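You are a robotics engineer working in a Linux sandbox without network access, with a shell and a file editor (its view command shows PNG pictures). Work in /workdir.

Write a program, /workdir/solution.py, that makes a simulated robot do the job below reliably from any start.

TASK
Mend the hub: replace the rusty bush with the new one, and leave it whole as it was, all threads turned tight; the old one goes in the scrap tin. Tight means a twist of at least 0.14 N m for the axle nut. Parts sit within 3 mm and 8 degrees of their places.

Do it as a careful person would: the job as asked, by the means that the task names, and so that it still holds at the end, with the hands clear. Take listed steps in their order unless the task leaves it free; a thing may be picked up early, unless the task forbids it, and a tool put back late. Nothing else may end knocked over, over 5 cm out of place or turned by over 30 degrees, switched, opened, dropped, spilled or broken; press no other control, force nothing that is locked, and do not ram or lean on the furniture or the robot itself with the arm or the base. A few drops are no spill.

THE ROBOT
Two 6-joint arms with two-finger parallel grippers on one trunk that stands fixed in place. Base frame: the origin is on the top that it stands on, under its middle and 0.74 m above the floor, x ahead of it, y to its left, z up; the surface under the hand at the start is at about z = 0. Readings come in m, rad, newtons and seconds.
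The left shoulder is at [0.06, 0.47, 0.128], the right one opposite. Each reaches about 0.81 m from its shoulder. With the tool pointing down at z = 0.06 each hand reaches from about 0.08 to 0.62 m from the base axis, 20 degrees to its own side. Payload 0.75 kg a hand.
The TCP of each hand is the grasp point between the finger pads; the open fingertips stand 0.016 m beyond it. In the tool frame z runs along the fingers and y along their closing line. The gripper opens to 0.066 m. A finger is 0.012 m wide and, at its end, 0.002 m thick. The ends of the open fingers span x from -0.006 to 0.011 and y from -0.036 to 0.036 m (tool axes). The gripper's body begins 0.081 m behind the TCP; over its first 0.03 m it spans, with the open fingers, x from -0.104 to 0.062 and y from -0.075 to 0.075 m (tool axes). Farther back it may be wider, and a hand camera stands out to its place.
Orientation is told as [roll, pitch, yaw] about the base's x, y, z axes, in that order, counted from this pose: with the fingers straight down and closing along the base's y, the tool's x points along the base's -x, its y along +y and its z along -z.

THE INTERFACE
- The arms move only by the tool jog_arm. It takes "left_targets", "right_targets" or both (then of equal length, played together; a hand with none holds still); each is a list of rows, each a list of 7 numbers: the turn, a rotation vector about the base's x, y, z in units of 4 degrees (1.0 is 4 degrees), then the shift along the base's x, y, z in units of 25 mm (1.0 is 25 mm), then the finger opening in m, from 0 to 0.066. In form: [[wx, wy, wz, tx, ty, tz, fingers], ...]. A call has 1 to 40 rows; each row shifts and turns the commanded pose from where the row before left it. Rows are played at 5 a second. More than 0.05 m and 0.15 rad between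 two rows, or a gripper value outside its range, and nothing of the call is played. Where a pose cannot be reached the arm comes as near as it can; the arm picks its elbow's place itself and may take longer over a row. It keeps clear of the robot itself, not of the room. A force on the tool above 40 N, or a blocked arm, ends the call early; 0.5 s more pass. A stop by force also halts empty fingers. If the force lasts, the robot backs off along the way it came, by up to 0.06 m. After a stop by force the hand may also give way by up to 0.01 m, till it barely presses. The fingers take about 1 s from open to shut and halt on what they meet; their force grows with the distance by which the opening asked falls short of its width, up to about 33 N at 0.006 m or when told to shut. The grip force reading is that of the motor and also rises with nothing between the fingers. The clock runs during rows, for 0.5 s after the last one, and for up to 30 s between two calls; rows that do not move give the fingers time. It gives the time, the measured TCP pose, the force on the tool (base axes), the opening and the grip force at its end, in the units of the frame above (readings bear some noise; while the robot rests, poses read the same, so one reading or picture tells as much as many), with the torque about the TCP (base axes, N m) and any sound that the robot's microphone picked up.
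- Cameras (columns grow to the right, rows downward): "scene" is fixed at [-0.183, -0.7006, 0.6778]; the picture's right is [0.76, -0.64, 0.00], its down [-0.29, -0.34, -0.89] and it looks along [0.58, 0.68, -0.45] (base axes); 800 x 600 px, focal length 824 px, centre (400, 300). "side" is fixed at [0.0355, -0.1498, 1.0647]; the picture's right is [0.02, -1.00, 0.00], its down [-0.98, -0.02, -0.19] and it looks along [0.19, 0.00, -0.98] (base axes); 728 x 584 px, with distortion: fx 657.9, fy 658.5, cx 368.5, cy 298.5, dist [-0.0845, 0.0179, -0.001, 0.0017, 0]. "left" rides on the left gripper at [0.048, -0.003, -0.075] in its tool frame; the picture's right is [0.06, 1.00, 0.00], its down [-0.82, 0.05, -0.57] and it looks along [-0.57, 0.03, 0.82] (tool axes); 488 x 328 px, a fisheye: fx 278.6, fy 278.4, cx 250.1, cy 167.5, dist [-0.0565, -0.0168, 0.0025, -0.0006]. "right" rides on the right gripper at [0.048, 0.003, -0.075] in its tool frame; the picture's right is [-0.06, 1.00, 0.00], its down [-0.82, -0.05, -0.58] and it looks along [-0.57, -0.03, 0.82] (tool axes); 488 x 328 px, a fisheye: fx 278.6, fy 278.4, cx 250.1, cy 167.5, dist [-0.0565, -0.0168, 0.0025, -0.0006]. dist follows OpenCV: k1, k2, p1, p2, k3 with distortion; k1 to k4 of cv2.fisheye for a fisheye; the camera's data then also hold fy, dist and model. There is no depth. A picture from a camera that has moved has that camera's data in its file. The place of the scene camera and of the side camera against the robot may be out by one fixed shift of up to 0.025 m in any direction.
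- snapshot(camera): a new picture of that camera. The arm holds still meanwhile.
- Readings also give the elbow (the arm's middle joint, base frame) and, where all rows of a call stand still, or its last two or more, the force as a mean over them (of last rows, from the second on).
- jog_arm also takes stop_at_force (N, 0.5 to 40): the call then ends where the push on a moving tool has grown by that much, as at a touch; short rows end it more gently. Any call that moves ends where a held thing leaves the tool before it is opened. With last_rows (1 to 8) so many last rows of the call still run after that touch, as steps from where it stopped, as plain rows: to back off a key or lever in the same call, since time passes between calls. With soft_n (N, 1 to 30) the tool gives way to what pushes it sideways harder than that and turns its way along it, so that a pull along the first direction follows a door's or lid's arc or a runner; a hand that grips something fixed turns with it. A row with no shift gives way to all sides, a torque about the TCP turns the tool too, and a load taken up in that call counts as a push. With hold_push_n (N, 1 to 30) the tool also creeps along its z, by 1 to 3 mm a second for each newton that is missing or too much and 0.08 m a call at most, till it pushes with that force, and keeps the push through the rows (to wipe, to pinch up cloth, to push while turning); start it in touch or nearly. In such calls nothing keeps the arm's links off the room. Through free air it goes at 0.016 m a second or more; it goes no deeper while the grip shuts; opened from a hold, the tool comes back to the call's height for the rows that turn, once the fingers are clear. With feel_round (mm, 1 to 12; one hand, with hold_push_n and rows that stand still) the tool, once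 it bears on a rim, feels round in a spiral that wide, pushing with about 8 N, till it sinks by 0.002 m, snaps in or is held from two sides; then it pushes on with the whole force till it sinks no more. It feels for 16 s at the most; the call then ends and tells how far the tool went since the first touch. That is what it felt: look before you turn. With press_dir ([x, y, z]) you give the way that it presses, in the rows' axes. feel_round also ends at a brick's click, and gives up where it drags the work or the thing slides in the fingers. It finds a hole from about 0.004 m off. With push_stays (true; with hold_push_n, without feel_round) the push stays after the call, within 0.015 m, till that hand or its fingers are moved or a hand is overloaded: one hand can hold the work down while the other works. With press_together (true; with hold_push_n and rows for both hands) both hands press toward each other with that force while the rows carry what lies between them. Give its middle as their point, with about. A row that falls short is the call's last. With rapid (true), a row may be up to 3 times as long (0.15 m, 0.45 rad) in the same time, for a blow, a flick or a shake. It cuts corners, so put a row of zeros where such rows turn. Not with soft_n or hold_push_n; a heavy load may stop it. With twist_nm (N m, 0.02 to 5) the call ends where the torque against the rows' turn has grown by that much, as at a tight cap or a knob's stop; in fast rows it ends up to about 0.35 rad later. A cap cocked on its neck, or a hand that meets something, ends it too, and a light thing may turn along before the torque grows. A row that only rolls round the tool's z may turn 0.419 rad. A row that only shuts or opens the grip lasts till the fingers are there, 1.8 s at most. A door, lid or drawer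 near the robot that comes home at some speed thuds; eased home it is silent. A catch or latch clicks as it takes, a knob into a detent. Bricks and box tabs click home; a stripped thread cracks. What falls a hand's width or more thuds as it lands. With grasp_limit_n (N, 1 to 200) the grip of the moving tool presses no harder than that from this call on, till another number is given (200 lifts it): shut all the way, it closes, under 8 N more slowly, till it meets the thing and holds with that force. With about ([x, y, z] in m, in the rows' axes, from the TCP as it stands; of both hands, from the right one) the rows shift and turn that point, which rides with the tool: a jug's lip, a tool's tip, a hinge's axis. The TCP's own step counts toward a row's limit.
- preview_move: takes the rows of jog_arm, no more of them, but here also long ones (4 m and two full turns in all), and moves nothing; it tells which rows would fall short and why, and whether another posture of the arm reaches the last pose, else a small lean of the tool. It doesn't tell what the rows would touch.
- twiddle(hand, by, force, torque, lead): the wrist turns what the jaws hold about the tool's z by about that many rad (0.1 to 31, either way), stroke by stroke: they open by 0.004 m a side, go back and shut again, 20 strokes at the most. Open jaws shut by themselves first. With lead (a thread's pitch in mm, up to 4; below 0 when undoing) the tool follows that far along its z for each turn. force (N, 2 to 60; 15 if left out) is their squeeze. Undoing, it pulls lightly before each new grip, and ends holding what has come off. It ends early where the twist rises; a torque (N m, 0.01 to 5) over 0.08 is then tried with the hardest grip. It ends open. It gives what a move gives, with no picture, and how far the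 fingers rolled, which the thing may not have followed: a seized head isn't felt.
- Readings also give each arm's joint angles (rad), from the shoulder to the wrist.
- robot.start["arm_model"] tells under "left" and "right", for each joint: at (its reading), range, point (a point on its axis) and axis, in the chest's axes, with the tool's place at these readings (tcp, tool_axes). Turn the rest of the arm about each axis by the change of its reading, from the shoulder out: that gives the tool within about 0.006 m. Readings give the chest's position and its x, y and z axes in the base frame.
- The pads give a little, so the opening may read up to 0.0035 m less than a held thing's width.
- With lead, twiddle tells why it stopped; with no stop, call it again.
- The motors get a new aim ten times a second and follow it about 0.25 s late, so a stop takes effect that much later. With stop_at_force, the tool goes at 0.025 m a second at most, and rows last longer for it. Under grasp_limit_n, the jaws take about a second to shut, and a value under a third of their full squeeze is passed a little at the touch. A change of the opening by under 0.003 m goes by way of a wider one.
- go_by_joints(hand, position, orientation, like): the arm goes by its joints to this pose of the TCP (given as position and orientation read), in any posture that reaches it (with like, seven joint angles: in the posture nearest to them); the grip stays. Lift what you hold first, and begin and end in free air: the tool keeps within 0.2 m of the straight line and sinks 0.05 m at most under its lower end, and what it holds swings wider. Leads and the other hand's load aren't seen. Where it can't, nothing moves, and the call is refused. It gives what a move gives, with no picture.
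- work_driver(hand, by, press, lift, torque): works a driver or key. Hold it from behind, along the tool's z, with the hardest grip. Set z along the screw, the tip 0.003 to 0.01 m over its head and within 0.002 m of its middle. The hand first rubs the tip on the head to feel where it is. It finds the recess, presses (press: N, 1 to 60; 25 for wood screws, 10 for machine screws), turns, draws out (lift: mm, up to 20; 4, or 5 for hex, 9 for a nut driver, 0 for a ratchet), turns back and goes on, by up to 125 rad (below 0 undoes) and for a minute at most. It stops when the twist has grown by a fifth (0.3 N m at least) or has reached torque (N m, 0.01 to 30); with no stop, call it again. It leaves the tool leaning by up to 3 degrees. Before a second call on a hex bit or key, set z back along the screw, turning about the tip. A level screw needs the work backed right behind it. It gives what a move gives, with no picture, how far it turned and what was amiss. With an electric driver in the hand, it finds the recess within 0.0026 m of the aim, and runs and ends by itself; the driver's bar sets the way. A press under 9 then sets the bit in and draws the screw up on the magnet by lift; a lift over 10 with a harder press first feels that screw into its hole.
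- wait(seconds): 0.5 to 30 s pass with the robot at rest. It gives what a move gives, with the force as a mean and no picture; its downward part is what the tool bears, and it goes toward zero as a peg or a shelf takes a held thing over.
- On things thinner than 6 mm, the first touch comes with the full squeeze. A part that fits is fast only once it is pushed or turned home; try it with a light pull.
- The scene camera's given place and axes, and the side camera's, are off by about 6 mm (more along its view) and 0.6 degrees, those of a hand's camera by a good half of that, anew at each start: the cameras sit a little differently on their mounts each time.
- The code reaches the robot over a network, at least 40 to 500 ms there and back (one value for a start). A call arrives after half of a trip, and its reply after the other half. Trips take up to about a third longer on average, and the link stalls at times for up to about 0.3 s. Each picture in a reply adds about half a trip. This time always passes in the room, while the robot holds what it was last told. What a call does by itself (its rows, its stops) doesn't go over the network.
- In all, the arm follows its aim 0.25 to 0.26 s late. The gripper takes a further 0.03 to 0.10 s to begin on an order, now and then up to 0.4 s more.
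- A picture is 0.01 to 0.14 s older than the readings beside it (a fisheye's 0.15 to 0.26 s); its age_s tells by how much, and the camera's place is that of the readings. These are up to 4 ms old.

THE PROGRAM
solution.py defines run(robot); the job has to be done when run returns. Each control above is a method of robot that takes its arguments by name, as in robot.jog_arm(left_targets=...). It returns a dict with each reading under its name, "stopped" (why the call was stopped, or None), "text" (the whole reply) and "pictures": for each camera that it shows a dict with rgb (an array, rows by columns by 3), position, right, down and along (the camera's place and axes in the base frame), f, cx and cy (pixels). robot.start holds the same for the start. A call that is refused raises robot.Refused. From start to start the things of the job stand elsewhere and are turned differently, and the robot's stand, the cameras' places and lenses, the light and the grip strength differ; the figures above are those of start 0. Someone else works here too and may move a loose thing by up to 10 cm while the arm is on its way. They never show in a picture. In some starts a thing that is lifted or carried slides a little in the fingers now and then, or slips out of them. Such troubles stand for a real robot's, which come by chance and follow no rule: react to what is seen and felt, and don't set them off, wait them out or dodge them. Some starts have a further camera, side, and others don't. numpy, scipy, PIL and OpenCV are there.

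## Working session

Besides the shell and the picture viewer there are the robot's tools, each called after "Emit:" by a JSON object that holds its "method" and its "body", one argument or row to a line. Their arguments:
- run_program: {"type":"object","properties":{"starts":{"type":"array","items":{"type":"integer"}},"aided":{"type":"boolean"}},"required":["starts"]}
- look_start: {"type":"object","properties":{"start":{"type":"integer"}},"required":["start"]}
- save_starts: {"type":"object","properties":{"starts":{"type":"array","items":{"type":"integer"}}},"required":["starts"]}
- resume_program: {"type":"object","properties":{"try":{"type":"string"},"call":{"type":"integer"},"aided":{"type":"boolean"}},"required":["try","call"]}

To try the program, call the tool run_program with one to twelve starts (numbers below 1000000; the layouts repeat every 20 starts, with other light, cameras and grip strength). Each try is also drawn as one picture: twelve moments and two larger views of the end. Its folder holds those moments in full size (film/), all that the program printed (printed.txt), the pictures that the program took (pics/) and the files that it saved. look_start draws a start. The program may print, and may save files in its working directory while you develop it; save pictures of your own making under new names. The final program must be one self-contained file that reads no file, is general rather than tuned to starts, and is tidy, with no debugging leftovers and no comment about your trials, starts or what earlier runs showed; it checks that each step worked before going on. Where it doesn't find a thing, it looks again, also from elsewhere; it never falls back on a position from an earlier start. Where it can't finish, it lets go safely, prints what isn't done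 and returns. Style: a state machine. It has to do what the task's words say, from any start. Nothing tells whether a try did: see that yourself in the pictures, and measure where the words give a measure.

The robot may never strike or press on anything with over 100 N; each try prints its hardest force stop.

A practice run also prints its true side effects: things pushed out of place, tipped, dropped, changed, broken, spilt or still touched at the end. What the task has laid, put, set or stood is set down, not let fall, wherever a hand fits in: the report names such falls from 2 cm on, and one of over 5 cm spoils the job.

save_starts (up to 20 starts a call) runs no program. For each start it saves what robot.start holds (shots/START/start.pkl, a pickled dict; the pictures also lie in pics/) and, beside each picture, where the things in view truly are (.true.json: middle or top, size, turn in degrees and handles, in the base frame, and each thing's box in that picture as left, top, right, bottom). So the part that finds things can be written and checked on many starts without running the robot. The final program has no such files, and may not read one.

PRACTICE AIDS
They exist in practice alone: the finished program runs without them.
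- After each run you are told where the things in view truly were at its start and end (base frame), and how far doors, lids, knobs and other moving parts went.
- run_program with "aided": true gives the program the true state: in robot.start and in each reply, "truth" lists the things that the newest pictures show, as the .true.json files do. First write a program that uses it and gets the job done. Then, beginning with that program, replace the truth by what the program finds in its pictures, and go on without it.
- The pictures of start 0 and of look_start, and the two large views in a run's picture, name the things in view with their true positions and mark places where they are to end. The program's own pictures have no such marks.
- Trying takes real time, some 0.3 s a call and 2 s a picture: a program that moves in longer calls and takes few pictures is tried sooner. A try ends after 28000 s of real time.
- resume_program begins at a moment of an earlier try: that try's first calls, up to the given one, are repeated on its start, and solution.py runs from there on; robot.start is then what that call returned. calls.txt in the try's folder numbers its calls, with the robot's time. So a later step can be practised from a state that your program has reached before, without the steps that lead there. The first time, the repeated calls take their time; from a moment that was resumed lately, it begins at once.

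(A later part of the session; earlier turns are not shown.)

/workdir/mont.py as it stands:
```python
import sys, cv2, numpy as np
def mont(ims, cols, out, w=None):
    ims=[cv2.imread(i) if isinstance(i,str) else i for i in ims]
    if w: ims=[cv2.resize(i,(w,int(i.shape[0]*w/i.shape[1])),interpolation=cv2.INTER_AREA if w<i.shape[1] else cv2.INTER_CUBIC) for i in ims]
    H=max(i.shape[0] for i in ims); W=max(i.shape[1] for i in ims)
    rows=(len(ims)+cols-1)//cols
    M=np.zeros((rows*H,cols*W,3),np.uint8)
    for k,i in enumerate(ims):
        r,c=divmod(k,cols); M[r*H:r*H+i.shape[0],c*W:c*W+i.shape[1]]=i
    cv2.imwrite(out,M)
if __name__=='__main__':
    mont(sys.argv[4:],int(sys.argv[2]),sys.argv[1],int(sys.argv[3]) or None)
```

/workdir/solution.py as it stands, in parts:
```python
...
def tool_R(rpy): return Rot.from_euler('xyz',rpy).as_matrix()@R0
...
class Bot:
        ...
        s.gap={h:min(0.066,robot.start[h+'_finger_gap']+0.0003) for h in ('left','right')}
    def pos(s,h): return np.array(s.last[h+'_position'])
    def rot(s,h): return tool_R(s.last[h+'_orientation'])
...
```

View /workdir/v/a.png

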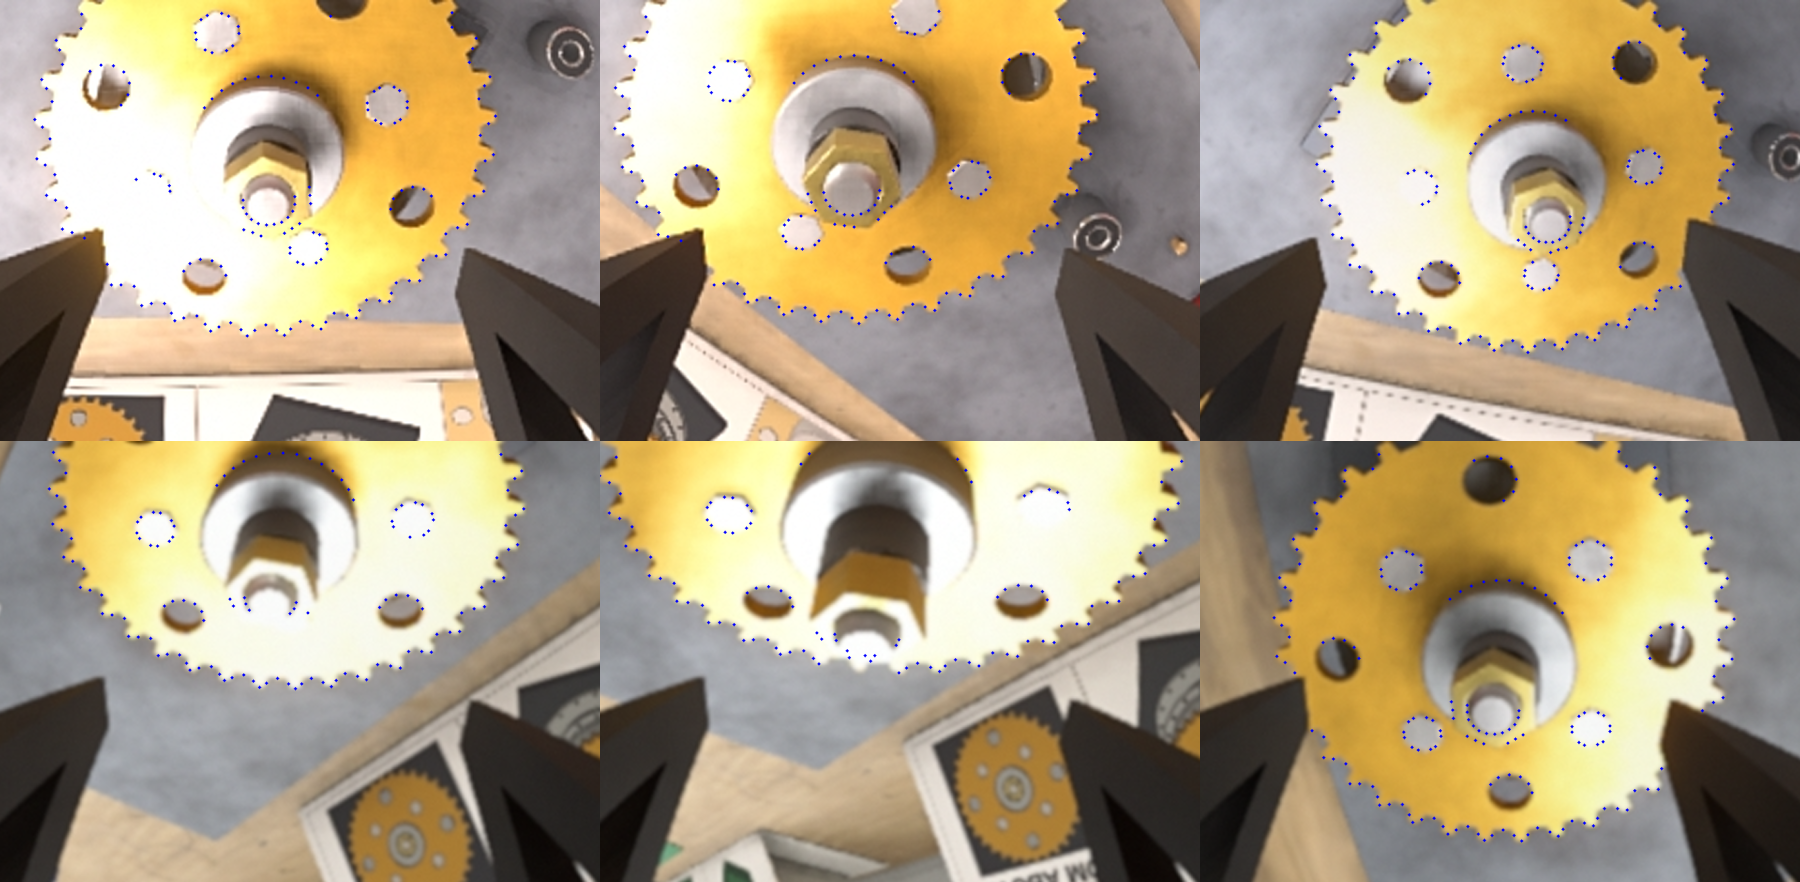

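```bash
cd /workdir; mkdir -p src; cat > src/a_base.py <<'E'
import cv2
import numpy as np
from scipy.optimize import least_squares
from scipy.spatial.transform import Rotation

MM = 1e-3
DEG = np.pi / 180
UP = np.array([0.0, 0.0, 1.0])
FINGERS_DOWN = np.diag([-1.0, 1.0, -1.0])
OPEN = 0.066
TIP = 0.016


def unit(v):
    return v / (np.linalg.norm(v, axis=-1, keepdims=True) + 1e-12)


def turn(vector):
    return cv2.Rodrigues(np.asarray(vector, float))[0]


def turn_vector(R):
    return Rotation.from_matrix(R).as_rotvec()


def about_z(angle):
    return turn(UP * angle)


def wrap(angle, period=2 * np.pi):
    return (angle + period / 2) % period - period / 2


def heading(v):
    return float(np.arctan2(v[1], v[0]))


def toward(angle):
    return np.array([np.cos(angle), np.sin(angle), 0.0])


def at_height(p, z):
    return np.array([p[0], p[1], z])


def apart(a, b):
    return float(np.hypot(a[0] - b[0], a[1] - b[1]))


def tool_axes(yaw, lean=0.0):
    """Tool axes with the camera looking toward yaw and the fingers leaning that way."""
    return about_z(yaw) @ turn([0, -lean, 0]) @ FINGERS_DOWN


class Kinematics:
    """The six moving joints of one arm, from the model that the robot gives."""

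    def __init__(self, start, name):
        model = start['arm_model'][name]
        chest, axes = np.array(start['chest position']), np.array(start['chest axes']).T
        self.used = [i for i, (lo, hi) in enumerate(model['range']) if hi > lo]
        self.at = np.array(model['at'])[self.used]
        self.range = np.array(model['range'])[self.used]
        self.points = np.array(model['point'])[self.used] @ axes.T + chest
        self.axes = unit(np.array(model['axis'])[self.used] @ axes.T)
        self.tcp = axes @ model['tcp'] + chest
        self.tool = axes @ Rotation.from_matrix(np.array(model['tool_axes']).T).as_matrix()
        self.shoulder = self.points[1]
        self.hand = np.linalg.norm(self.tcp - self.points[4])
        self.span = sum(np.linalg.norm(self.points[i] - self.points[j]) for i, j in ((1, 2), (2, 4)))

    def forward(self, q):
        """TCP, tool axes and Jacobian (shift over turn)."""
        R, t = np.eye(3), np.zeros(3)
        points, axes = [], []
        for point, axis, angle in zip(self.points, self.axes, q - self.at):
            points.append(R @ point + t)
            axes.append(R @ axis)
            R = R @ turn(axis * angle)
            t = points[-1] - R @ point
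        p = R @ self.tcp + t
        return p, R @ self.tool, np.vstack([np.cross(axes, p - np.array(points)).T, np.array(axes).T])

    def inverse(self, p, R, q):
        q = np.array(q, float)
        for _ in range(60):
            now, axes, J = self.forward(q)
            error = np.r_[p - now, turn_vector(R @ axes.T)]
            if np.abs(error).max() < 1e-6:
                break
            step = np.linalg.solve(J.T @ J + 1e-6 * np.eye(6), J.T @ error)
            q += step * min(1.0, 0.25 / np.abs(step).max())
        return q

    def stretch(self, p, R):
        """Distance from shoulder to wrist as a share of the straight arm."""
        return np.linalg.norm(p - R[:, 2] * self.hand - self.shoulder) / self.span

    def bearing(self, p):
        return heading(p - self.shoulder)

    def lean_for(self, p, stretch=0.96):
        """The least outward lean with which the arm reaches p with a bent elbow."""
        for lean in np.arange(0, 60, 0.5) * DEG:
            if self.stretch(p, tool_axes(self.bearing(p), lean)) <= stretch:
                break
        return lean
E
cat > src/b_cam.py <<'E'


class View:
    """One picture of a fisheye hand camera. Pixel centres lie on whole numbers."""

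    def __init__(self, picture):
        self.rgb = np.asarray(picture['rgb'])
        self.image = self.rgb.astype(np.float32)
        self.focal = np.array([picture['f'], picture.get('fy', picture['f'])])
        self.middle = np.array([picture['cx'], picture['cy']]) - 0.5
        self.dist = np.asarray(picture['dist'], float)
        self.p = np.array(picture['position'], float)
        axes = np.array([picture['right'], picture['down'], picture['along']], float).T
        self.R = Rotation.from_matrix(axes).as_matrix()
        self.clear = self.lens_mask()

    def lens_mask(self):
        rows, columns = np.indices(self.rgb.shape[:2])
        mask = np.hypot(columns - self.middle[0], rows - self.middle[1]) < 0.88 * self.focal[0]
        mask[:3] = mask[-3:] = mask[:, :3] = mask[:, -3:] = False
        return mask

    def bend(self, angle):
        a, k = angle * angle, self.dist
        return 1 + a * (k[0] + a * (k[1] + a * (k[2] + a * k[3])))

    def pixel(self, X):
        """Pixels of points given in the camera's axes."""
        r = np.hypot(X[..., 0], X[..., 1]) + 1e-12
        angle = np.minimum(np.arctan2(r, X[..., 2]), 1.4)
        return X[..., :2] * (angle * self.bend(angle) / r)[..., None] * self.focal + self.middle

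    def project(self, P):
        return self.pixel((P - self.p) @ self.R)

    def ray(self, uv):
        xy = (np.asarray(uv, float) - self.middle) / self.focal
        r = np.hypot(xy[..., 0], xy[..., 1]) + 1e-12
        angle = r
        for _ in range(12):
            angle = r / self.bend(angle)
        return np.concatenate([xy * (np.sin(angle) / r)[..., None], np.cos(angle)[..., None]], -1) @ self.R.T

    def on_level(self, uv, z):
        ray = self.ray(uv)
        return self.p + ray * ((z - self.p[2]) / ray[..., 2])[..., None]

    def sees(self, uv):
        rows, columns = self.clear.shape
        at = np.clip(np.round(uv), 0, [columns - 1, rows - 1]).astype(int)
        return self.clear[at[..., 1], at[..., 0]]

    def colours(self, uv, image=None):
        flat = np.asarray(uv, np.float32).reshape(-1, 2)
        count = len(flat)
        flat = np.resize(flat, (-(-count // 512), 512, 2))
        out = cv2.remap(self.image if image is None else image, flat[..., 0], flat[..., 1],
                        cv2.INTER_CUBIC, borderMode=cv2.BORDER_REPLICATE)
        return out.reshape((-1,) + out.shape[2:])[:count].reshape(np.shape(uv)[:-1] + out.shape[2:])

    def normals(self, P, N, T):
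        """Pixels of edge points and the edge's normals there, on the side of N."""
        uv = self.project(P)
        t = unit(self.project(P + T * 1e-4) - uv)
        n = np.stack([t[:, 1], -t[:, 0]], 1)
        return uv, n * np.where(((self.project(P + N * 1e-4) - uv) * n).sum(1) < 0, -1, 1)[:, None]

    def edges(self, uv, n, reach, sign=0):
        """Offset, strength and polarity of the best edge along each normal."""
        s = np.arange(-reach - 1.5, reach + 1.51, 0.5)
        t = np.stack([-n[:, 1], n[:, 0]], 1)
        line = uv[:, None] + n[:, None] * s[None, :, None]
        profile = sum(self.colours(line + t[:, None] * k) for k in (-0.7, 0, 0.7)) / 3
        slope, s = profile[:, 2:] - profile[:, :-2], s[1:-1]
        g = np.sqrt((slope ** 2).mean(2))
        g = np.where(slope.mean(2) * np.reshape(sign, (-1, 1)) >= 0, g, 0)
        peak = (g[:, 1:-1] >= g[:, :-2]) & (g[:, 1:-1] > g[:, 2:])
        best = np.argmax(np.where(peak, g[:, 1:-1] * np.exp(-0.5 * (s[1:-1] / reach) ** 2), 0), 1) + 1
        row = np.arange(len(uv))
        a, b, c = g[row, best - 1], g[row, best], g[row, best + 1]
        offset = s[best] + 0.5 * np.clip(0.5 * (a - c) / np.minimum(a - 2 * b + c, -1e-6), -1, 1)
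        return offset, np.where(peak.any(1), b, 0), np.sign(slope[row, best].mean(1))


def finger_edges(gap):
    """Points, outward normals and tangents of the fingers' outlines, in tool axes."""
    P, N, T = [], [], []
    for side in (-1, 1):
        near, far, root, outer, back = (np.array([x, side * (gap / 2 / MM + y), z]) * MM for x, y, z in (
            (9.0, 0.05, 16.07), (-1.5, 0.05, 16.07), (-14.85, 2.98, -30), (9.0, -0.4, 16.07), (15.55, 12.17, -15)))
        for a, b, normal, share in ((near, far, [0, -side, 0], np.linspace(0.25, 0.75, 8)),
                                    (far, root, [0, -side, 0], np.linspace(0.06, 0.95, 24)),
                                    (outer, back, [0, side, 0], np.linspace(0.08, 0.95, 20))):
            P.append(a + (b - a) * share[:, None])
            N.append(np.tile(normal, (len(share), 1)))
            T.append(np.tile(unit(b - a), (len(share), 1)))
    return np.concatenate(P), np.concatenate(N), np.concatenate(T)


def finger_mask(view, tool_p, tool_R, gap):
    """The pixels that the fingers cover."""
    mask = np.zeros(view.clear.shape, np.uint8)
    for side in (-1, 1):
        corners = np.array([(-27, 5.6, -72), (-1.5, 0, 16), (9, 0, 16), (17, 15, -22), (27, 17, -27),
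                            (29, 40, -30), (29, 60, -60), (10, 40, -72)]) * MM
        corners[:, 1] = side * (corners[:, 1] + gap / 2)
        rim = np.concatenate([np.linspace(a, b, 8) for a, b in zip(corners, np.roll(corners, -1, 0))])
        cv2.fillPoly(mask, [np.round(view.project(rim @ tool_R.T + tool_p)).astype(np.int32)], 1)
    return cv2.dilate(mask, np.ones((5, 5), np.uint8)) > 0


def fit_mount(view, mount, gap):
    """The camera's true place and axes in the tool frame, from the fingers' outlines, and the share that fits."""
    P, N, T = finger_edges(gap)
    x = np.zeros(6)

    def place(x):
        view.p, view.R = mount[0] + x[:3] * MM, mount[1] @ turn(x[3:] * MM)
        return view.project(P)

    for reach in (20, 12, 6, 3, 2):
        place(x)
        uv, n = view.normals(P, N, T)
        offset, strength, _ = view.edges(uv, n, reach, 1)
        seen, ok = uv + n * offset[:, None], strength > 6
        x = least_squares(lambda x: np.r_[((place(x) - seen) * n).sum(1)[ok] / 0.5, x / [3, 3, 5, 4, 4, 4]],
                          x, loss='cauchy', f_scale=max(1.0, reach / 3)).x
    share = np.mean(ok & (np.abs(((place(x) - seen) * n).sum(1)) < 0.6))
    return (view.p, view.R), share
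E
cat > src/c_models.py <<'E'


BOARD = 0.012
PLATE = 0.110
BOSS_TOP = 0.125
NUT_SEAT = 0.139
AXLE_TOP = 0.154
BUSH_TOP = 0.102
PIN_CIRCLE = 0.03625


def circle(radius, z, count, centre=(0, 0), first=0.0, side=1):
    """Points and normals of a level circle; side -1 makes it a hole."""
    a = first + np.arange(count) * 2 * np.pi / count
    N = np.stack([np.cos(a), np.sin(a), 0 * a], 1)
    return N * radius + [centre[0], centre[1], z], N * side


def polygon(corners, shares):
    step = np.roll(corners, -1, 0) - corners
    P = np.concatenate([corners + step * share for share in shares])
    return P, np.tile(unit(np.cross(step, UP)), (len(shares), 1))


def hexagon(radius, z, centre=(0, 0), first=0.0, shares=(0.3, 0.5, 0.7)):
    return polygon(circle(radius, z, 6, centre, first)[0], shares)


class Shape:
    """Level edges of a thing in its own frame.

    An edge is 'top' (of a wall: used where the wall faces away), 'foot' (used where it faces the camera)
    or 'flat' (always used). Blocks are upright cylinders (x, y, radius, low, high) that hide edges.
    """

    def __init__(self, edges, blocks=()):
        self.P = np.concatenate([edge[0][0] for edge in edges])
        self.N = np.concatenate([edge[0][1] for edge in edges])
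        self.kind, self.name, self.sign = (np.concatenate([[edge[k]] * len(edge[0][0]) for edge in edges])
                                           for k in (1, 2, 3))
        self.blocks = blocks

    def visible(self, eye):
        sight = eye - self.P
        facing = (unit(sight) * self.N).sum(1)
        ok = np.where(self.kind == 'top', facing < 0.05, (self.kind == 'flat') | (facing > 0.05))
        for x, y, radius, low, high in self.blocks:
            for z in np.linspace(low, high, 8):
                k = (z - self.P[:, 2]) / sight[:, 2]
                Q = self.P + sight * k[:, None]
                ok &= (z < self.P[:, 2] + 0.002) | (np.hypot(Q[:, 0] - x, Q[:, 1] - y) > radius)
        return ok


def sprocket_shape(stack_top):
    """The sprocket about the middle of its plate's top, under whatever stands up to stack_top over it."""
    corners = [radius * toward(2.46 * DEG + k * 2 * np.pi / 34 + width / 2 / radius) for k in range(34)
               for radius, width in ((0.06414, -0.0055), (0.069, -0.0039), (0.069, 0.0039), (0.06414, 0.0055))]
    edges = [(polygon(np.array(corners), (0.5,)), 'top', 'teeth', 0)]
    for k in range(4):
        edges.append((circle(0.007, 0, 12, 0.04914 * toward(k * np.pi / 2), side=-1), 'top', 'holes', 0))
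        edges.append((hexagon(0.00658, 0.0017, PIN_CIRCLE * toward((k + 0.5) * np.pi / 2), shares=(0.35, 0.65)),
                      'flat', 'bolts', 0))
    edges.append((circle(0.0205, 0.015, 36), 'top', 'boss', 0))
    edges.append((circle(0.0205, 0, 36), 'foot', 'boss', 0))
    return Shape(edges, [(0, 0, 0.0204, 0.001, 0.015), (0, 0, 0.012, 0.015, stack_top)])


class Fit:
    """A thing's pose in a view, with the share of its visible edge points that the picture bears out."""

    def __init__(self, p, R, share=0.0, count=0):
        self.p, self.R, self.share, self.count = np.array(p, float), R, share, count

    @property
    def yaw(self):
        return heading(self.R[:, 0])

    @property
    def tilt(self):
        return float(np.arccos(np.clip(self.R[2, 2], -1, 1)))


def fit_shape(view, shape, guess, stages, shift=0.01, tilt=0.05, spin=0.1, level=None, anchor=None):
    """Pull a shape onto the picture's edges. Stages are (reach in px, edge names or None for all).

    shift, level (height), tilt and spin say how far the pose is expected to lie from anchor (or guess).
    """
    anchor = anchor or guess
    spread = np.array([shift, shift, level or shift, tilt, tilt, spin, 0.15])
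    x = np.r_[guess.p - anchor.p, turn_vector(guess.R @ anchor.R.T), 0] / spread

    def pose(x):
        return anchor.p + x[:3] * spread[:3], turn(x[3:6] * spread[3:6]) @ anchor.R

    for reach, names in stages:
        p, R = pose(x)
        use = shape.visible((view.p - p) @ R) & view.sees(view.project(shape.P @ R.T + p))
        if names:
            use &= np.isin(shape.name, names)
        if use.sum() < 8:
            return Fit(p, R)
        P, N = shape.P[use], shape.N[use]
        uv, n = view.normals(P @ R.T + p, N @ R.T, np.cross(UP, N) @ R.T)
        offset, strength, polarity = view.edges(uv, n, reach, shape.sign[use])
        seen, ok = uv + n * offset[:, None], strength > 2.5
        weight = ok * np.sqrt(np.minimum(strength / 10, 1))

        def miss(x):
            p, R = pose(x)
            return ((view.project(P @ R.T + p) - seen) * n).sum(1) + x[6] * spread[6] * polarity

        scale = max(0.4, reach / 4)
        for _ in range(6):
            r = miss(x)
            J = np.stack([(miss(x + step) - r) / 1e-3 for step in np.eye(7) * 1e-3], 1)
            w = weight ** 2 / (1 + (r / scale) ** 2) / (2 * scale) ** 2
            x = x - np.linalg.solve(J.T @ (J * w[:, None]) + np.eye(7), J.T @ (w * r) + x)
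    return Fit(*pose(x), float(np.mean(ok & (np.abs(miss(x)) < 0.7))), int(use.sum()))


def contrast(view, image, inner, outer, places):
    """How much brighter the inner points are than the outer ones, for the pattern set at each place."""
    a, b = view.project(inner + places[:, None]), view.project(outer + places[:, None])
    seen = view.sees(a) & view.sees(b)
    gain = np.clip(view.colours(a, image) - view.colours(b, image), -30, 40) * seen
    return gain.sum(1) / np.maximum(seen.sum(1), 0.6 * len(inner))


def grid(centre, half, step, heights=(0.0,)):
    axis = np.arange(-half, half + step / 2, step)
    return np.stack(np.meshgrid(axis, axis, heights), -1).reshape(-1, 3) + centre


def find_sprocket(view, guess, stack_top, radius=0.02, yaw_known=True):
    """The best fit of the sprocket within radius of the guess."""
    shape = sprocket_shape(stack_top)
    image = cv2.GaussianBlur(view.image[..., 0], (0, 0), 1.2)
    inner, outer = circle(0.060, 0, 40)[0], circle(0.073, 0, 40)[0]
    places = grid(guess.p, radius, 0.003, (-0.012, 0, 0.012))
    middle = places[np.argmax(contrast(view, image, inner @ guess.R.T, outer @ guess.R.T, places))]
    for k in range(4):
        hole = 0.04914 * toward(k * np.pi / 2)
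        inner = np.vstack([inner, circle(0.010, 0, 8, hole)[0]])
        outer = np.vstack([outer, circle(0.004, 0, 8, hole)[0]])
    places = grid(middle, 0.006, 0.002, np.arange(-2, 3) * 0.006)
    tries = []
    for spin in np.arange(-12, 12.1, 3) * DEG if yaw_known else np.arange(-45, 45, 3) * DEG:
        R = guess.R @ about_z(spin)
        score = contrast(view, image, inner @ R.T, outer @ R.T, places)
        tries.append((score.max(), Fit(places[score.argmax()], R)))
    rough = max(tries, key=lambda item: item[0])[1]
    plain = ('holes', 'bolts', 'boss')
    rough = fit_shape(view, shape, rough, ((5, plain), (3, plain), (2, plain)), tilt=0.06)
    fits = [fit_shape(view, shape, Fit(rough.p, rough.R @ about_z(spin)), ((3, None), (2, None), (1.5, None)))
            for spin in ((0,) if yaw_known else (0, np.pi / 2))]
    return max(fits, key=lambda fit: fit.share)
E
cat > src/d_arm.py <<'E'


class Arm:
    """One arm. Poses given to it and told by it are true ones: the readings with a correction from the camera."""

    PLAY = np.array([0.002, 0.006, 0.004, 0.004, 0.005, 0.004])

    def __init__(self, rig, name):
        self.rig, self.name = rig, name
        self.kin = Kinematics(rig.state, name)
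        self.shift, self.twist = np.zeros(3), np.eye(3)
        self.opening = min(OPEN, self.gap + 0.0005)
        self.lag = np.zeros(6)
        p, R = self.read()
        view = View(rig.state['pictures'][name])
        self.told_mount = self.mount = (R.T @ (view.p - p), R.T @ view.R)

    def value(self, key):
        return self.rig.state[self.name + '_' + key]

    def read(self):
        axes = Rotation.from_euler('xyz', self.value('orientation')).as_matrix() @ FINGERS_DOWN
        return np.array(self.value('position')), axes

    @property
    def p(self):
        return self.read()[0] + self.shift

    @property
    def R(self):
        return self.twist @ self.read()[1]

    @property
    def gap(self):
        return self.value('finger_gap')

    @property
    def q(self):
        return self.kin.inverse(*self.read(), np.array(self.value('joint angles'))[self.kin.used])

    def look(self):
        """A new picture, with the camera where it truly is as far as known, and the fingers masked."""
        self.rig.call('jog_arm', **{self.name + '_targets': [[0, 0, 0, 0, 0, 0, self.opening]]})
        view = View(self.rig.call('snapshot', camera=self.name)['pictures'][self.name])
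        view.tool_p, view.tool_R = self.p, self.R
        view.p, view.R = view.tool_p + view.tool_R @ self.mount[0], view.tool_R @ self.mount[1]
        view.clear &= ~finger_mask(view, view.tool_p, view.tool_R, self.gap)
        return view

    def correct(self, seen, true):
        """Take over the correction under which a thing seen at one pose lies at its true pose."""
        change = true.R @ seen.R.T
        p = true.p + change @ (self.p - seen.p)
        self.twist, self.shift = change @ self.twist, p - self.read()[0]

    def play(self, shift, spin, opening=None, speed=0.03, rest=0, **options):
        """Shift and turn the commanded pose along a straight line."""
        if opening is not None:
            self.opening = float(np.clip(opening, 0, OPEN))
        count = int(np.clip(np.ceil(max(np.linalg.norm(shift) / speed, np.linalg.norm(spin) / 0.14)), 1, 40 - rest))
        row = [float(v) for v in np.r_[np.divide(spin, 4 * DEG), np.divide(shift, 0.025)] / count]
        rows = [row + [self.opening]] * count + [[0.0] * 6 + [self.opening]] * rest
        return self.rig.call('jog_arm', **{self.name + '_targets': rows}, **options)

    def move(self, p, R=None, **options):
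        """One straight move that also takes up each joint's friction lag."""
        R = self.R if R is None else R
        q = self.q
        goal = self.kin.inverse(p - self.shift, self.twist.T @ R, q)
        way = goal - q
        lag = self.PLAY * np.clip(way / 0.0008, -1, 1)
        a, A, _ = self.kin.forward(q + self.lag)
        b, B, _ = self.kin.forward(goal + lag)
        reply = self.play(b - a, turn_vector(B @ A.T), **options)
        moved = self.q - q
        self.lag = np.where(np.abs(moved) > 0.003, self.PLAY * np.sign(moved),
                            np.clip(way + lag - moved, -self.PLAY, self.PLAY))
        return reply

    def settle(self, p, R, within=0.5 * MM, tries=4, **options):
        for _ in range(tries):
            self.move(p, R, **options)
            if np.linalg.norm(self.p - p) < within and np.linalg.norm(turn_vector(R @ self.R.T)) < 0.5 * DEG:
                return True
        return False

    def fingers(self, opening, **options):
        return self.play(np.zeros(3), np.zeros(3), opening, rest=1, **options)


class Rig:
    def __init__(self, robot):
        self.robot = robot
        self.state = dict(robot.start)
        self.left, self.right = Arm(self, 'left'), Arm(self, 'right')

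    def call(self, control, **arguments):
        reply = getattr(self.robot, control)(**arguments)
        self.state.update(reply)
        return reply
E
cat > src/dev.py <<'E'


import pickle
np.set_printoptions(precision=4, suppress=True, linewidth=200)
_look = Arm.look
_n = [0]
def _dev_look(self):
    v = _look(self)
    d = dict(v.__dict__); d.pop('image')
    pickle.dump(dict(view=d, arm=self.name, state={k: x for k, x in self.rig.state.items() if k not in ('pictures', 'text')}, shift=self.shift, twist=self.twist, mount=self.mount), open(f'snap{_n[0]:03d}.pkl', 'wb'))
    cv2.imwrite(f'snap{_n[0]:03d}.png', v.rgb[..., ::-1]); v.number = _n[0]; _n[0] += 1
    return v
Arm.look = _dev_look
_call = Rig.call
_c = [0]
def _dev_call(self, control, **a):
    r = _call(self, control, **a); _c[0] += 1
    h = a.get('hand') or a.get('camera') or ('left' if 'left_targets' in a else 'right')
    if h not in ('left', 'right'): h = 'left'
    s = self.state; arm = getattr(self, h)
    extra = {k: v for k, v in r.items() if not k.startswith(('left_', 'right_', 'chest')) and k not in ('stopped', 'text', 'time', 'pictures', 'truth') and 'joints allow' not in k}
    with open('trace.txt', 'a') as f:
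        print(_c[0], f"{s['time']:.1f}", control[:4], h[0], np.round(arm.p * 1000, 1), np.round(np.degrees(Rotation.from_matrix(arm.R @ FINGERS_DOWN).as_euler('xyz')), 1), 'F', s[h + '_contact_force'], 'Tz', s[h + '_torque'][2], 'gap', round(s[h + '_finger_gap'] * 1000, 1), s[h + '_grip_force'],
              {k: v for k, v in a.items() if 'targets' not in k and k not in ('hand', 'camera')} or '', r.get('stopped') or '', extra or '', f'snap{_n[0]}' if control == 'snapshot' else '', file=f)
    return r
Rig.call = _dev_call
_print = print
def say(*a):
    _print(f'[{_c[0]}]', *a)
    with open('trace.txt', 'a') as f: _print('   #', *a, file=f)
def show(arm, tag=''):
    s = arm.rig.state; h = arm.name
    say(tag, np.round(arm.p * 1000, 1), np.round(np.degrees(Rotation.from_matrix(arm.R @ FINGERS_DOWN).as_euler('xyz')), 1), 'F', s[h + '_contact_force'], 'Tz', s[h + '_torque'][2], 'gap', round(arm.gap * 1000, 1), s[h + '_grip_force'], s.get('stopped') or '')
def truth(rig, name):
    return [t for t in rig.state.get('truth', []) if t['name'] == name]
E
cat > e.py <<'E'


def calibrate(rig, arm):
    arm.mount, share = fit_mount(View(rig.robot.start['pictures'][arm.name]), arm.told_mount, OPEN)
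    say('mount', (arm.mount[0] - arm.told_mount[0]) * 1000, share)
def sight(arm, hub, top=0.044):
    v = arm.look(); f = find_sprocket(v, hub, top)
    say('fit', (f.p - hub.p) * 1000, np.degrees(turn_vector(f.R @ hub.R.T)), round(f.share, 2), f.count)
    if f.share > 0.5: arm.correct(f, hub)
def run(robot):
    rig = Rig(robot); L, Rr = rig.left, rig.right
    t = truth(rig, 'gold sprocket')[0]
    hub = Fit(at_height(t['centre'], PLATE), about_z(t['yaw'] * DEG))
    calibrate(rig, L); calibrate(rig, Rr)
    Rr.move(np.array([0.28, -0.30, 0.28]), tool_axes(0.5))
    az = L.kin.bearing(hub.p)
    L.move(at_height(hub.p, 0.22) - toward(az) * 0.03, tool_axes(az)); sight(L, hub)
    flat = wrap(hub.yaw - az, np.pi / 3) + az
    R = tool_axes(flat)
    L.settle(at_height(hub.p, 0.18), R, opening=0.04); show(L); sight(L, hub)
    for i in range(4):
        L.move(at_height(hub.p, 0.18), R); show(L, 'mv')
    for i in range(4):
        L.move(at_height(hub.p, 0.158), R, speed=0.006); show(L, 'dn')
    sight(L, hub)
    L.settle(at_height(hub.p, 0.158), R); show(L)
    L.fingers(0.0); show(L, 'shut'); L.look()
    for i in range(3):
        r = rig.call('twiddle', hand='left', by=-6.28, lead=-1.5); say(r['text'].split('chest position')[0].split('right_elbow')[1]); show(L, 'tw'); L.look()
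        say(truth(rig, 'axle nut'))
E
cat > build.sh <<'E'
cat src/a_base.py src/b_cam.py src/c_models.py src/d_arm.py src/dev.py e.py > solution.py
python3 -c "import solution"
E
sh build.sh
```

```text
(no output)
```

Emit:
{"method": "run_program", "body": {
  "starts": [13],
  "aided": true
}}

```text
start 13: the program ran to its end; ended at 225 s after 36 calls; force stops 0; side effects: rh spacer is still touched; picture: runs/004_start13/film.png
truly, at the start (base frame, m): rear wheel hub middle [0.321, 0.059, 0.083], turned -94.0 degrees; bush middle [0.256, 0.188, 0.024], turned 72.0 degrees; gold sprocket middle [0.321, 0.059, 0.105], turned -94.0 degrees; axle spacer middle [0.321, 0.059, 0.132], turned -94.0 degrees; axle nut middle [0.321, 0.059, 0.144], turned -94.0 degrees; tin top [0.349, 0.226, 0.016], turned 104.0 degrees; scrap tin middle [0.349, 0.226, 0.027], turned 104.0 degrees; grey job board middle [0.345, 0.027, 0.01], turned -89.0 degrees; orange t-shirt middle [0.458, 0.447, 0.044], its own corners (two of the hem, then the upper outer ends) [[0.552, 0.455, 0.003], [0.448, 0.429, 0.002], [0.539, 0.576, 0.012], [0.527, 0.388, 0.001]], the middle of its top edge [0.348, 0.479, 0.005], 12% lying open; rear hub leaflet middle [0.609, 0.025, 0.133], turned -90.0 degrees
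truly, at the end (base frame, m): rear wheel hub middle [0.321, 0.059, 0.083], turned -94.0 degrees; bush middle [0.256, 0.188, 0.024], turned 72.0 degrees; gold sprocket middle [0.321, 0.059, 0.105], turned -94.0 degrees; axle spacer middle [0.321, 0.059, 0.132], turned -120.0 degrees; axle nut middle [0.321, 0.059, 0.146], turned -4.0 degrees; tin top [0.349, 0.226, 0.016], turned 104.0 degrees; grey job board middle [0.345, 0.027, 0.01], turned -89.0 degrees; scrap tin middle [0.349, 0.226, 0.027], turned 104.0 degrees; rear hub leaflet middle [0.609, 0.025, 0.133], turned -90.0 degrees; brake pad carton middle [0.285, -0.48, 0.011], turned -90.0 degrees; spark plug carton middle [0.215, -0.48, 0.012], turned -90.0 degrees; fork seal carton middle [0.368, -0.48, 0.01], turned -90.0 degrees; green flat box left back ear middle [0.264, -0.59, 0.002], turned to 0.0 degrees (shut 90.0, open 0.0); orange t-shirt middle [0.458, 0.447, 0.044], its own corners (two of the hem, then the upper outer ends) [[0.552, 0.455, 0.003], [0.448, 0.429, 0.002], [0.539, 0.576, 0.012], [0.527, 0.388, 0.001]], the middle of its top edge [0.348, 0.479, 0.005], 12% lying open; green flat box left side middle [0.158, -0.589, 0.002], turned to 0.0 degrees (shut 90.0, open 0.0); green flat box left lid wing middle [0.368, -0.6, 0.002], turned to 0.0 degrees (shut 90.0, open 0.0)
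truly, parts that move: green flat box left back ear turns from 90 (shut) to 0 (open) degrees: 0 at the start, 0 to 0 on the way, 0 at the end; green flat box left side turns from 90 (shut) to 0 (open) degrees: 0 at the start, 0 to 0 on the way, 0 at the end; green flat box left lid wing turns from 90 (shut) to 0 (open) degrees: 0 at the start, 0 to 0 on the way, 0 at the end
[0] mount [ 2.1406  0.4664 -0.3917] 1.0
[0] mount [-3.3166 -0.5863  5.0372] 1.0
[4] fit [-2.7848 -9.2172  1.5643] [-1.5966 -1.4002 -1.4459] 0.92 183
[8]  [322.7  59.3 178.7] [  0.1  -0.1 -34.1] F [5.0, -9.1, 4.7] Tz 0.02 gap 40.0 0.0 
[10] fit [ 0.3365 -0.5461 -0.5306] [ 0.1772 -0.1205 -0.0577] 0.94 154
[11] mv [320.1  59.9 181. ] [  0.4   0.1 -33.6] F [-6.1, 10.6, -4.0] Tz -0.01 gap 40.0 0.0 
[12] mv [321.4  57.3 180.8] [ -0.7  -0.2 -34.1] F [1.0, -1.8, 4.6] Tz 0.02 gap 40.0 0.0 
[13] mv [321.1  60.  180. ] [  0.3   0.1 -34.1] F [0.5, 0.3, 0.5] Tz -0.01 gap 40.0 0.0 
[14] mv [320.7  58.9 180.6] [  0.    0.1 -33.7] F [-6.8, 10.5, -3.4] Tz 0.0 gap 40.0 0.1 
[15] dn [320.5  59.3 153.9] [ -0.    0.1 -34.6] F [4.5, -6.6, 4.2] Tz 0.02 gap 40.0 0.1 
[16] dn [320.3  59.9 156.5] [  0.1   0.3 -33.8] F [-2.9, 4.6, -4.8] Tz -0.02 gap 40.0 0.1 
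[17] dn [321.4  57.9 161.5] [ -0.1  -0.2 -34.2] F [-4.8, 6.8, -4.5] Tz 0.01 gap 40.0 0.0 
[18] dn [322.2  56.7 161.1] [ -0.3  -0.6 -33.9] F [4.1, -5.6, 3.8] Tz -0.02 gap 40.0 0.1 
[20] fit [-0.0479  0.0883 -0.4993] [-0.1878  0.0053  0.0656] 0.91 139
[24]  [322.4  57.8 157.8] [  0.1  -0.3 -33.9] F [7.7, -12.6, 3.1] Tz -0.01 gap 40.0 0.2 
[25] shut [322.4  58.  157.8] [  0.1  -0.5 -33.9] F [3.6, -6.5, -0.9] Tz 0.0 gap 17.9 24.5 
[28] : [0.0421, -0.4814, 0.4339]

[28] tw [320.8  60.5 150.6] [ -0.1   0.1 118. ] F [0.7, -3.2, 1.5] Tz -0.05 gap 21.4 13.7 the arm has no room for the strokes
[30] [{'name': 'axle nut', 'centre': [0.321, 0.059, 0.145], 'size': [0.022, 0.019, 0.011], 'yaw': 37.0, 'tilt': 0, 'foot_top_z': [0.139, 0.15]}]
[31] : [0.0421, -0.4814, 0.4339]

[31] tw [321.5  59.3 150. ] [-0.  -0.5 92.8] F [-4.4, 7.6, -2.9] Tz 0.0 gap 54.3 0.0 
[33] [{'name': 'axle nut', 'centre': [0.321, 0.059, 0.146], 'size': [0.022, 0.019, 0.011], 'yaw': -106.0, 'tilt': 0, 'foot_top_z': [0.14, 0.151]}]
[34] : [0.0421, -0.4814, 0.4339]

[34] tw [321.   61.1 149. ] [  0.4  -0.9 118.3] F [1.1, -2.9, 1.3] Tz 0.03 gap 53.9 0.0 
[36] [{'name': 'axle nut', 'centre': [0.321, 0.059, 0.146], 'size': [0.022, 0.019, 0.011], 'yaw': -4.0, 'tilt': 0, 'foot_top_z': [0.141, 0.152]}]
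```

```bash
cd /workdir; sed -n '28,50p' runs/004_start13/trace.txt | cut -c1-330 | grep -v '#'; python3 mont.py v/a.png 3 600 runs/004_start13/snap00{2,3,4,5,6}.png
```

```text
17 23.6 jog_ l [321.4  57.9 161.5] [ -0.1  -0.2 -34.2] F [-4.8, 6.8, -4.5] Tz 0.01 gap 40.0 0.0    
18 24.8 jog_ l [322.2  56.7 161.1] [ -0.3  -0.6 -33.9] F [4.1, -5.6, 3.8] Tz -0.02 gap 40.0 0.1    
19 26.0 jog_ l [322.2  56.8 160.9] [ -0.3  -0.6 -33.9] F [2.8, -6.0, 2.8] Tz -0.03 gap 40.0 0.1    
20 26.0 snap l [322.2  56.8 160.9] [ -0.3  -0.6 -33.9] F [2.8, -6.0, 2.8] Tz -0.03 gap 40.0 0.1   {'taken': ''} snap2
21 27.9 jog_ l [319.8  58.9 154.2] [ -0.1   0.4 -34. ] F [5.7, -9.5, 3.2] Tz 0.07 gap 40.0 0.1    
22 29.1 jog_ l [321.4  60.7 154.2] [  0.2   0.4 -34. ] F [1.2, -2.0, -4.8] Tz 0.01 gap 40.0 0.0    
23 30.3 jog_ l [320.8  59.3 158.6] [ -0.1   0.4 -34. ] F [0.3, 0.6, -5.2] Tz -0.01 gap 40.0 0.0    
24 31.5 jog_ l [322.4  57.8 157.8] [  0.1  -0.3 -33.9] F [7.7, -12.6, 3.1] Tz -0.01 gap 40.0 0.2    
25 33.2 jog_ l [322.4  58.  157.8] [  0.1  -0.5 -33.9] F [3.6, -6.5, -0.9] Tz 0.0 gap 17.9 24.5    
26 34.4 jog_ l [322.4  58.  157.8] [  0.1  -0.5 -33.9] F [4.0, -6.4, -0.8] Tz 0.0 gap 17.9 24.1    
27 34.4 snap l [322.4  58.  157.8] [  0.1  -0.5 -33.9] F [4.0, -6.4, -0.8] Tz 0.0 gap 17.9 24.1   {'taken': ''} snap3
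28 84.7 twid l [320.8  60.5 150.6] [ -0.1   0.1 118. ] F [0.7, -3.2, 1.5] Tz -0.05 gap 21.4 13.7 {'by': -6.28, 'lead': -1.5} the arm has no room for the strokes {'fingers rolled': -2.321, 'strokes': 5} 

29 85.8 jog_ l [320.8  60.5 150.6] [ -0.1   0.1 118. ] F [0.3, -2.5, 1.6] Tz -0.02 gap 20.9 23.8    
30 85.8 snap l [320.8  60.5 150.6] [ -0.1   0.1 118. ] F [0.3, -2.5, 1.6] Tz -0.02 gap 20.9 23.8   {'taken': ''} snap4
```

View /workdir/v/a.png

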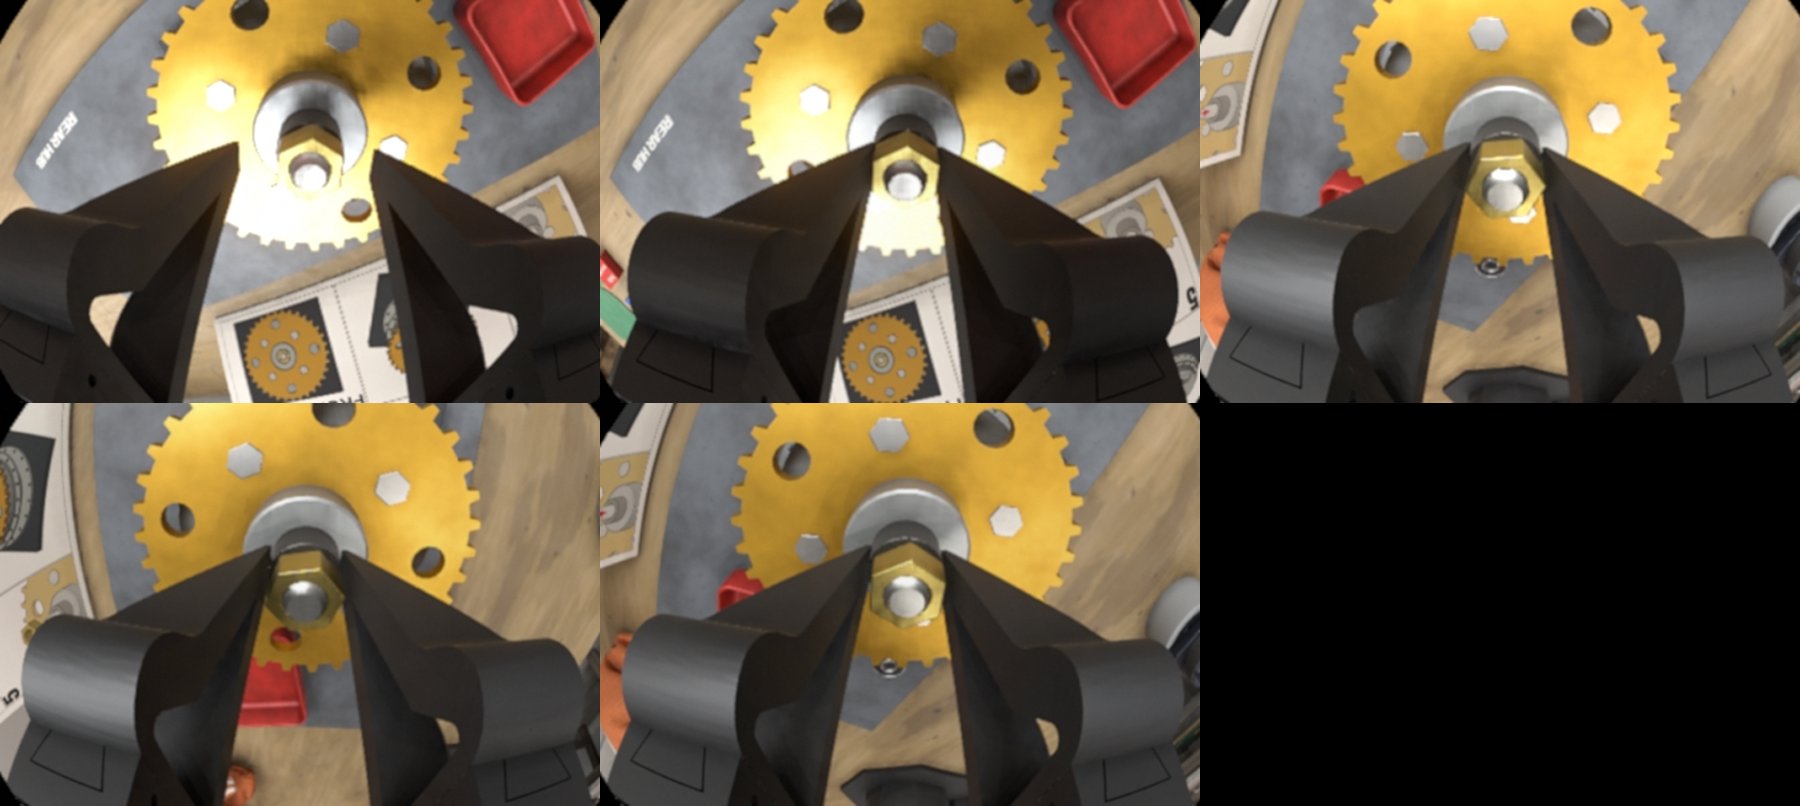

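```bash
cd /workdir; cat > e.py <<'E'


def run(robot):
    rig = Rig(robot); L, Rr = rig.left, rig.right
    Rr.move(np.array([0.28, -0.40, 0.28]), tool_axes(0.3))
    log = []
    cp, cR = L.read()
    def go(p, R, tag, **k):
        nonlocal cp, cR
        L.play(p - cp, turn_vector(R @ cR.T), **k); cp, cR = p, R
        rec(tag)
    def rec(tag):
        q = L.q; qc = L.kin.inverse(cp, cR, q)
        J = L.kin.forward(q)[2]
        tau = J.T @ np.r_[L.value('contact_force'), L.value('torque')]
        log.append(dict(tag=tag, t=rig.state['time'], q=q, qc=qc, tau=tau, raw=L.value('joint angles'), stopped=rig.state['stopped']))
    def goq(qc, tag, **k):
        p, R, _ = L.kin.forward(qc); go(p, R, tag, **k)
    p0 = np.array([0.33, 0.2, 0.15]) ; p0 = np.array([0.40, 0.08, 0.20])
    go(p0, tool_axes(L.kin.bearing(p0)), 'start')
    q0 = log[-1]['qc'].copy()
    sg = np.array([1, 1, 1, 1, 1, 1.])
    qc = q0.copy()
    for s in (1, -1, 1, -1):
        for i in range(14):
            qc = qc + s * 0.002; goq(qc, f'small{s}')
    for s in (1, -1):
        qc = qc + s * 0.03; goq(qc, f'big{s}')
        for i in range(3):
            rig.call('wait', seconds=1.0 if i < 2 else 5); rec('wait')
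    for s in (1, -1):
        qc = qc + s * 0.03; goq(qc, f'slow{s}', speed=0.002)
        for i in range(3):
            L.play(np.zeros(3), np.zeros(3)); rec('zero')
    rng = np.random.default_rng(0)
    for i in range(40):
        qc = q0 + rng.normal(0, 0.008, 6); goq(qc, 'rand', rest=2)
    pickle.dump(log, open('log.pkl', 'wb'))
E
sh build.sh
```

```text
(no output)
```

Emit:
{"method": "run_program", "body": {
  "starts": [13,14]
}}

```text
start 13: the program ran to its end; ended at 175 s after 114 calls; force stops 0; side effects: none; picture: runs/005_start13/film.png
truly, at the start (base frame, m): rear wheel hub middle [0.321, 0.059, 0.083], turned -94.0 degrees; bush middle [0.256, 0.188, 0.024], turned 72.0 degrees; gold sprocket middle [0.321, 0.059, 0.105], turned -94.0 degrees; axle spacer middle [0.321, 0.059, 0.132], turned -94.0 degrees; axle nut middle [0.321, 0.059, 0.144], turned -94.0 degrees; tin top [0.349, 0.226, 0.016], turned 104.0 degrees; scrap tin middle [0.349, 0.226, 0.027], turned 104.0 degrees; grey job board middle [0.345, 0.027, 0.01], turned -89.0 degrees; orange t-shirt middle [0.458, 0.447, 0.044], its own corners (two of the hem, then the upper outer ends) [[0.552, 0.455, 0.003], [0.448, 0.429, 0.002], [0.539, 0.576, 0.012], [0.527, 0.388, 0.001]], the middle of its top edge [0.348, 0.479, 0.005], 12% lying open; rear hub leaflet middle [0.609, 0.025, 0.133], turned -90.0 degrees
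truly, at the end (base frame, m): rear wheel hub middle [0.321, 0.059, 0.083], turned -94.0 degrees; bush middle [0.256, 0.188, 0.024], turned 72.0 degrees; gold sprocket middle [0.321, 0.059, 0.105], turned -94.0 degrees; axle spacer middle [0.321, 0.059, 0.132], turned -94.0 degrees; axle nut middle [0.321, 0.059, 0.144], turned -94.0 degrees; tin top [0.349, 0.226, 0.016], turned 104.0 degrees; grey job board middle [0.345, 0.027, 0.01], turned -89.0 degrees; rear hub leaflet middle [0.609, 0.025, 0.133], turned -90.0 degrees; scrap tin middle [0.349, 0.226, 0.027], turned 104.0 degrees; brake pad carton middle [0.285, -0.48, 0.011], turned -90.0 degrees; spark plug carton middle [0.215, -0.48, 0.012], turned -90.0 degrees; fork seal carton middle [0.368, -0.48, 0.01], turned -90.0 degrees; green flat box left back ear middle [0.264, -0.59, 0.002], turned to 0.0 degrees (shut 90.0, open 0.0); green flat box left lid wing middle [0.368, -0.6, 0.002], turned to 0.0 degrees (shut 90.0, open 0.0); green flat box left side middle [0.158, -0.589, 0.002], turned to 0.0 degrees (shut 90.0, open 0.0); orange t-shirt middle [0.458, 0.447, 0.044], its own corners (two of the hem, then the upper outer ends) [[0.552, 0.455, 0.003], [0.448, 0.429, 0.002], [0.539, 0.576, 0.012], [0.527, 0.388, 0.001]], the middle of its top edge [0.348, 0.479, 0.005], 12% lying open
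truly, parts that move: green flat box left back ear turns from 90 (shut) to 0 (open) degrees: 0 at the start, 0 to 0 on the way, 0 at the end; green flat box left lid wing turns from 90 (shut) to 0 (open) degrees: 0 at the start, 0 to 0 on the way, 0 at the end; green flat box left side turns from 90 (shut) to 0 (open) degrees: 0 at the start, 0 to 0 on the way, 0 at the end; green flat box back wall turns from 90 (shut) to 0 (open) degrees: -0 at the start, -0 to -0 on the way, -0 at the end

start 14: the program ran to its end; ended at 143 s after 114 calls; force stops 0; side effects: none; picture: runs/005_start14/film.png
truly, at the start (base frame, m): rear wheel hub middle [0.316, -0.073, 0.083], turned -99.0 degrees; bush middle [0.254, 0.079, 0.024], turned -39.0 degrees; gold sprocket middle [0.316, -0.073, 0.105], turned -99.0 degrees; axle spacer middle [0.316, -0.073, 0.132], turned -99.0 degrees; axle nut middle [0.316, -0.073, 0.144], turned -99.0 degrees; tin top [0.37, 0.212, 0.016], turned -91.0 degrees; grey job board middle [0.337, 0.028, 0.01], turned -91.0 degrees; scrap tin middle [0.37, 0.212, 0.027], turned -91.0 degrees; rear hub leaflet middle [0.594, 0.014, 0.133], turned -90.0 degrees
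truly, at the end (base frame, m): rear wheel hub middle [0.316, -0.073, 0.083], turned -99.0 degrees; bush middle [0.254, 0.079, 0.024], turned -39.0 degrees; gold sprocket middle [0.316, -0.073, 0.105], turned -99.0 degrees; axle spacer middle [0.316, -0.073, 0.132], turned -99.0 degrees; axle nut middle [0.316, -0.073, 0.144], turned -99.0 degrees; tin top [0.37, 0.212, 0.016], turned -91.0 degrees; grey job board middle [0.337, 0.028, 0.01], turned -91.0 degrees; scrap tin middle [0.37, 0.212, 0.027], turned -91.0 degrees; rear hub leaflet middle [0.594, 0.014, 0.133], turned -90.0 degrees; brake pad carton middle [0.285, -0.48, 0.011], turned -90.0 degrees; spark plug carton middle [0.215, -0.48, 0.012], turned -90.0 degrees; fork seal carton middle [0.368, -0.48, 0.01], turned -90.0 degrees; green flat box left back ear middle [0.264, -0.589, 0.002], turned to 0.0 degrees (shut 90.0, open 0.0); green flat box left lid wing middle [0.368, -0.599, 0.002], turned to 0.0 degrees (shut 90.0, open 0.0); green flat box left side middle [0.159, -0.589, 0.002], turned to 0.0 degrees (shut 90.0, open 0.0); orange t-shirt middle [0.458, 0.448, 0.044], its own corners (two of the hem, then the upper outer ends) [[0.552, 0.456, 0.003], [0.448, 0.429, 0.002], [0.539, 0.576, 0.012], [0.527, 0.388, 0.001]], the middle of its top edge [0.348, 0.479, 0.005], 12% lying open
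truly, parts that move: green flat box left back ear turns from 90 (shut) to 0 (open) degrees: 0 at the start, 0 to 0 on the way, 0 at the end; green flat box left lid wing turns from 90 (shut) to 0 (open) degrees: 0 at the start, 0 to 0 on the way, 0 at the end; green flat box left side turns from 90 (shut) to 0 (open) degrees: 0 at the start, 0 to 0 on the way, 0 at the end; green flat box left front ear turns from 90 (shut) to 0 (open) degrees: -0 at the start, -0 to -0 on the way, -0 at the end
```

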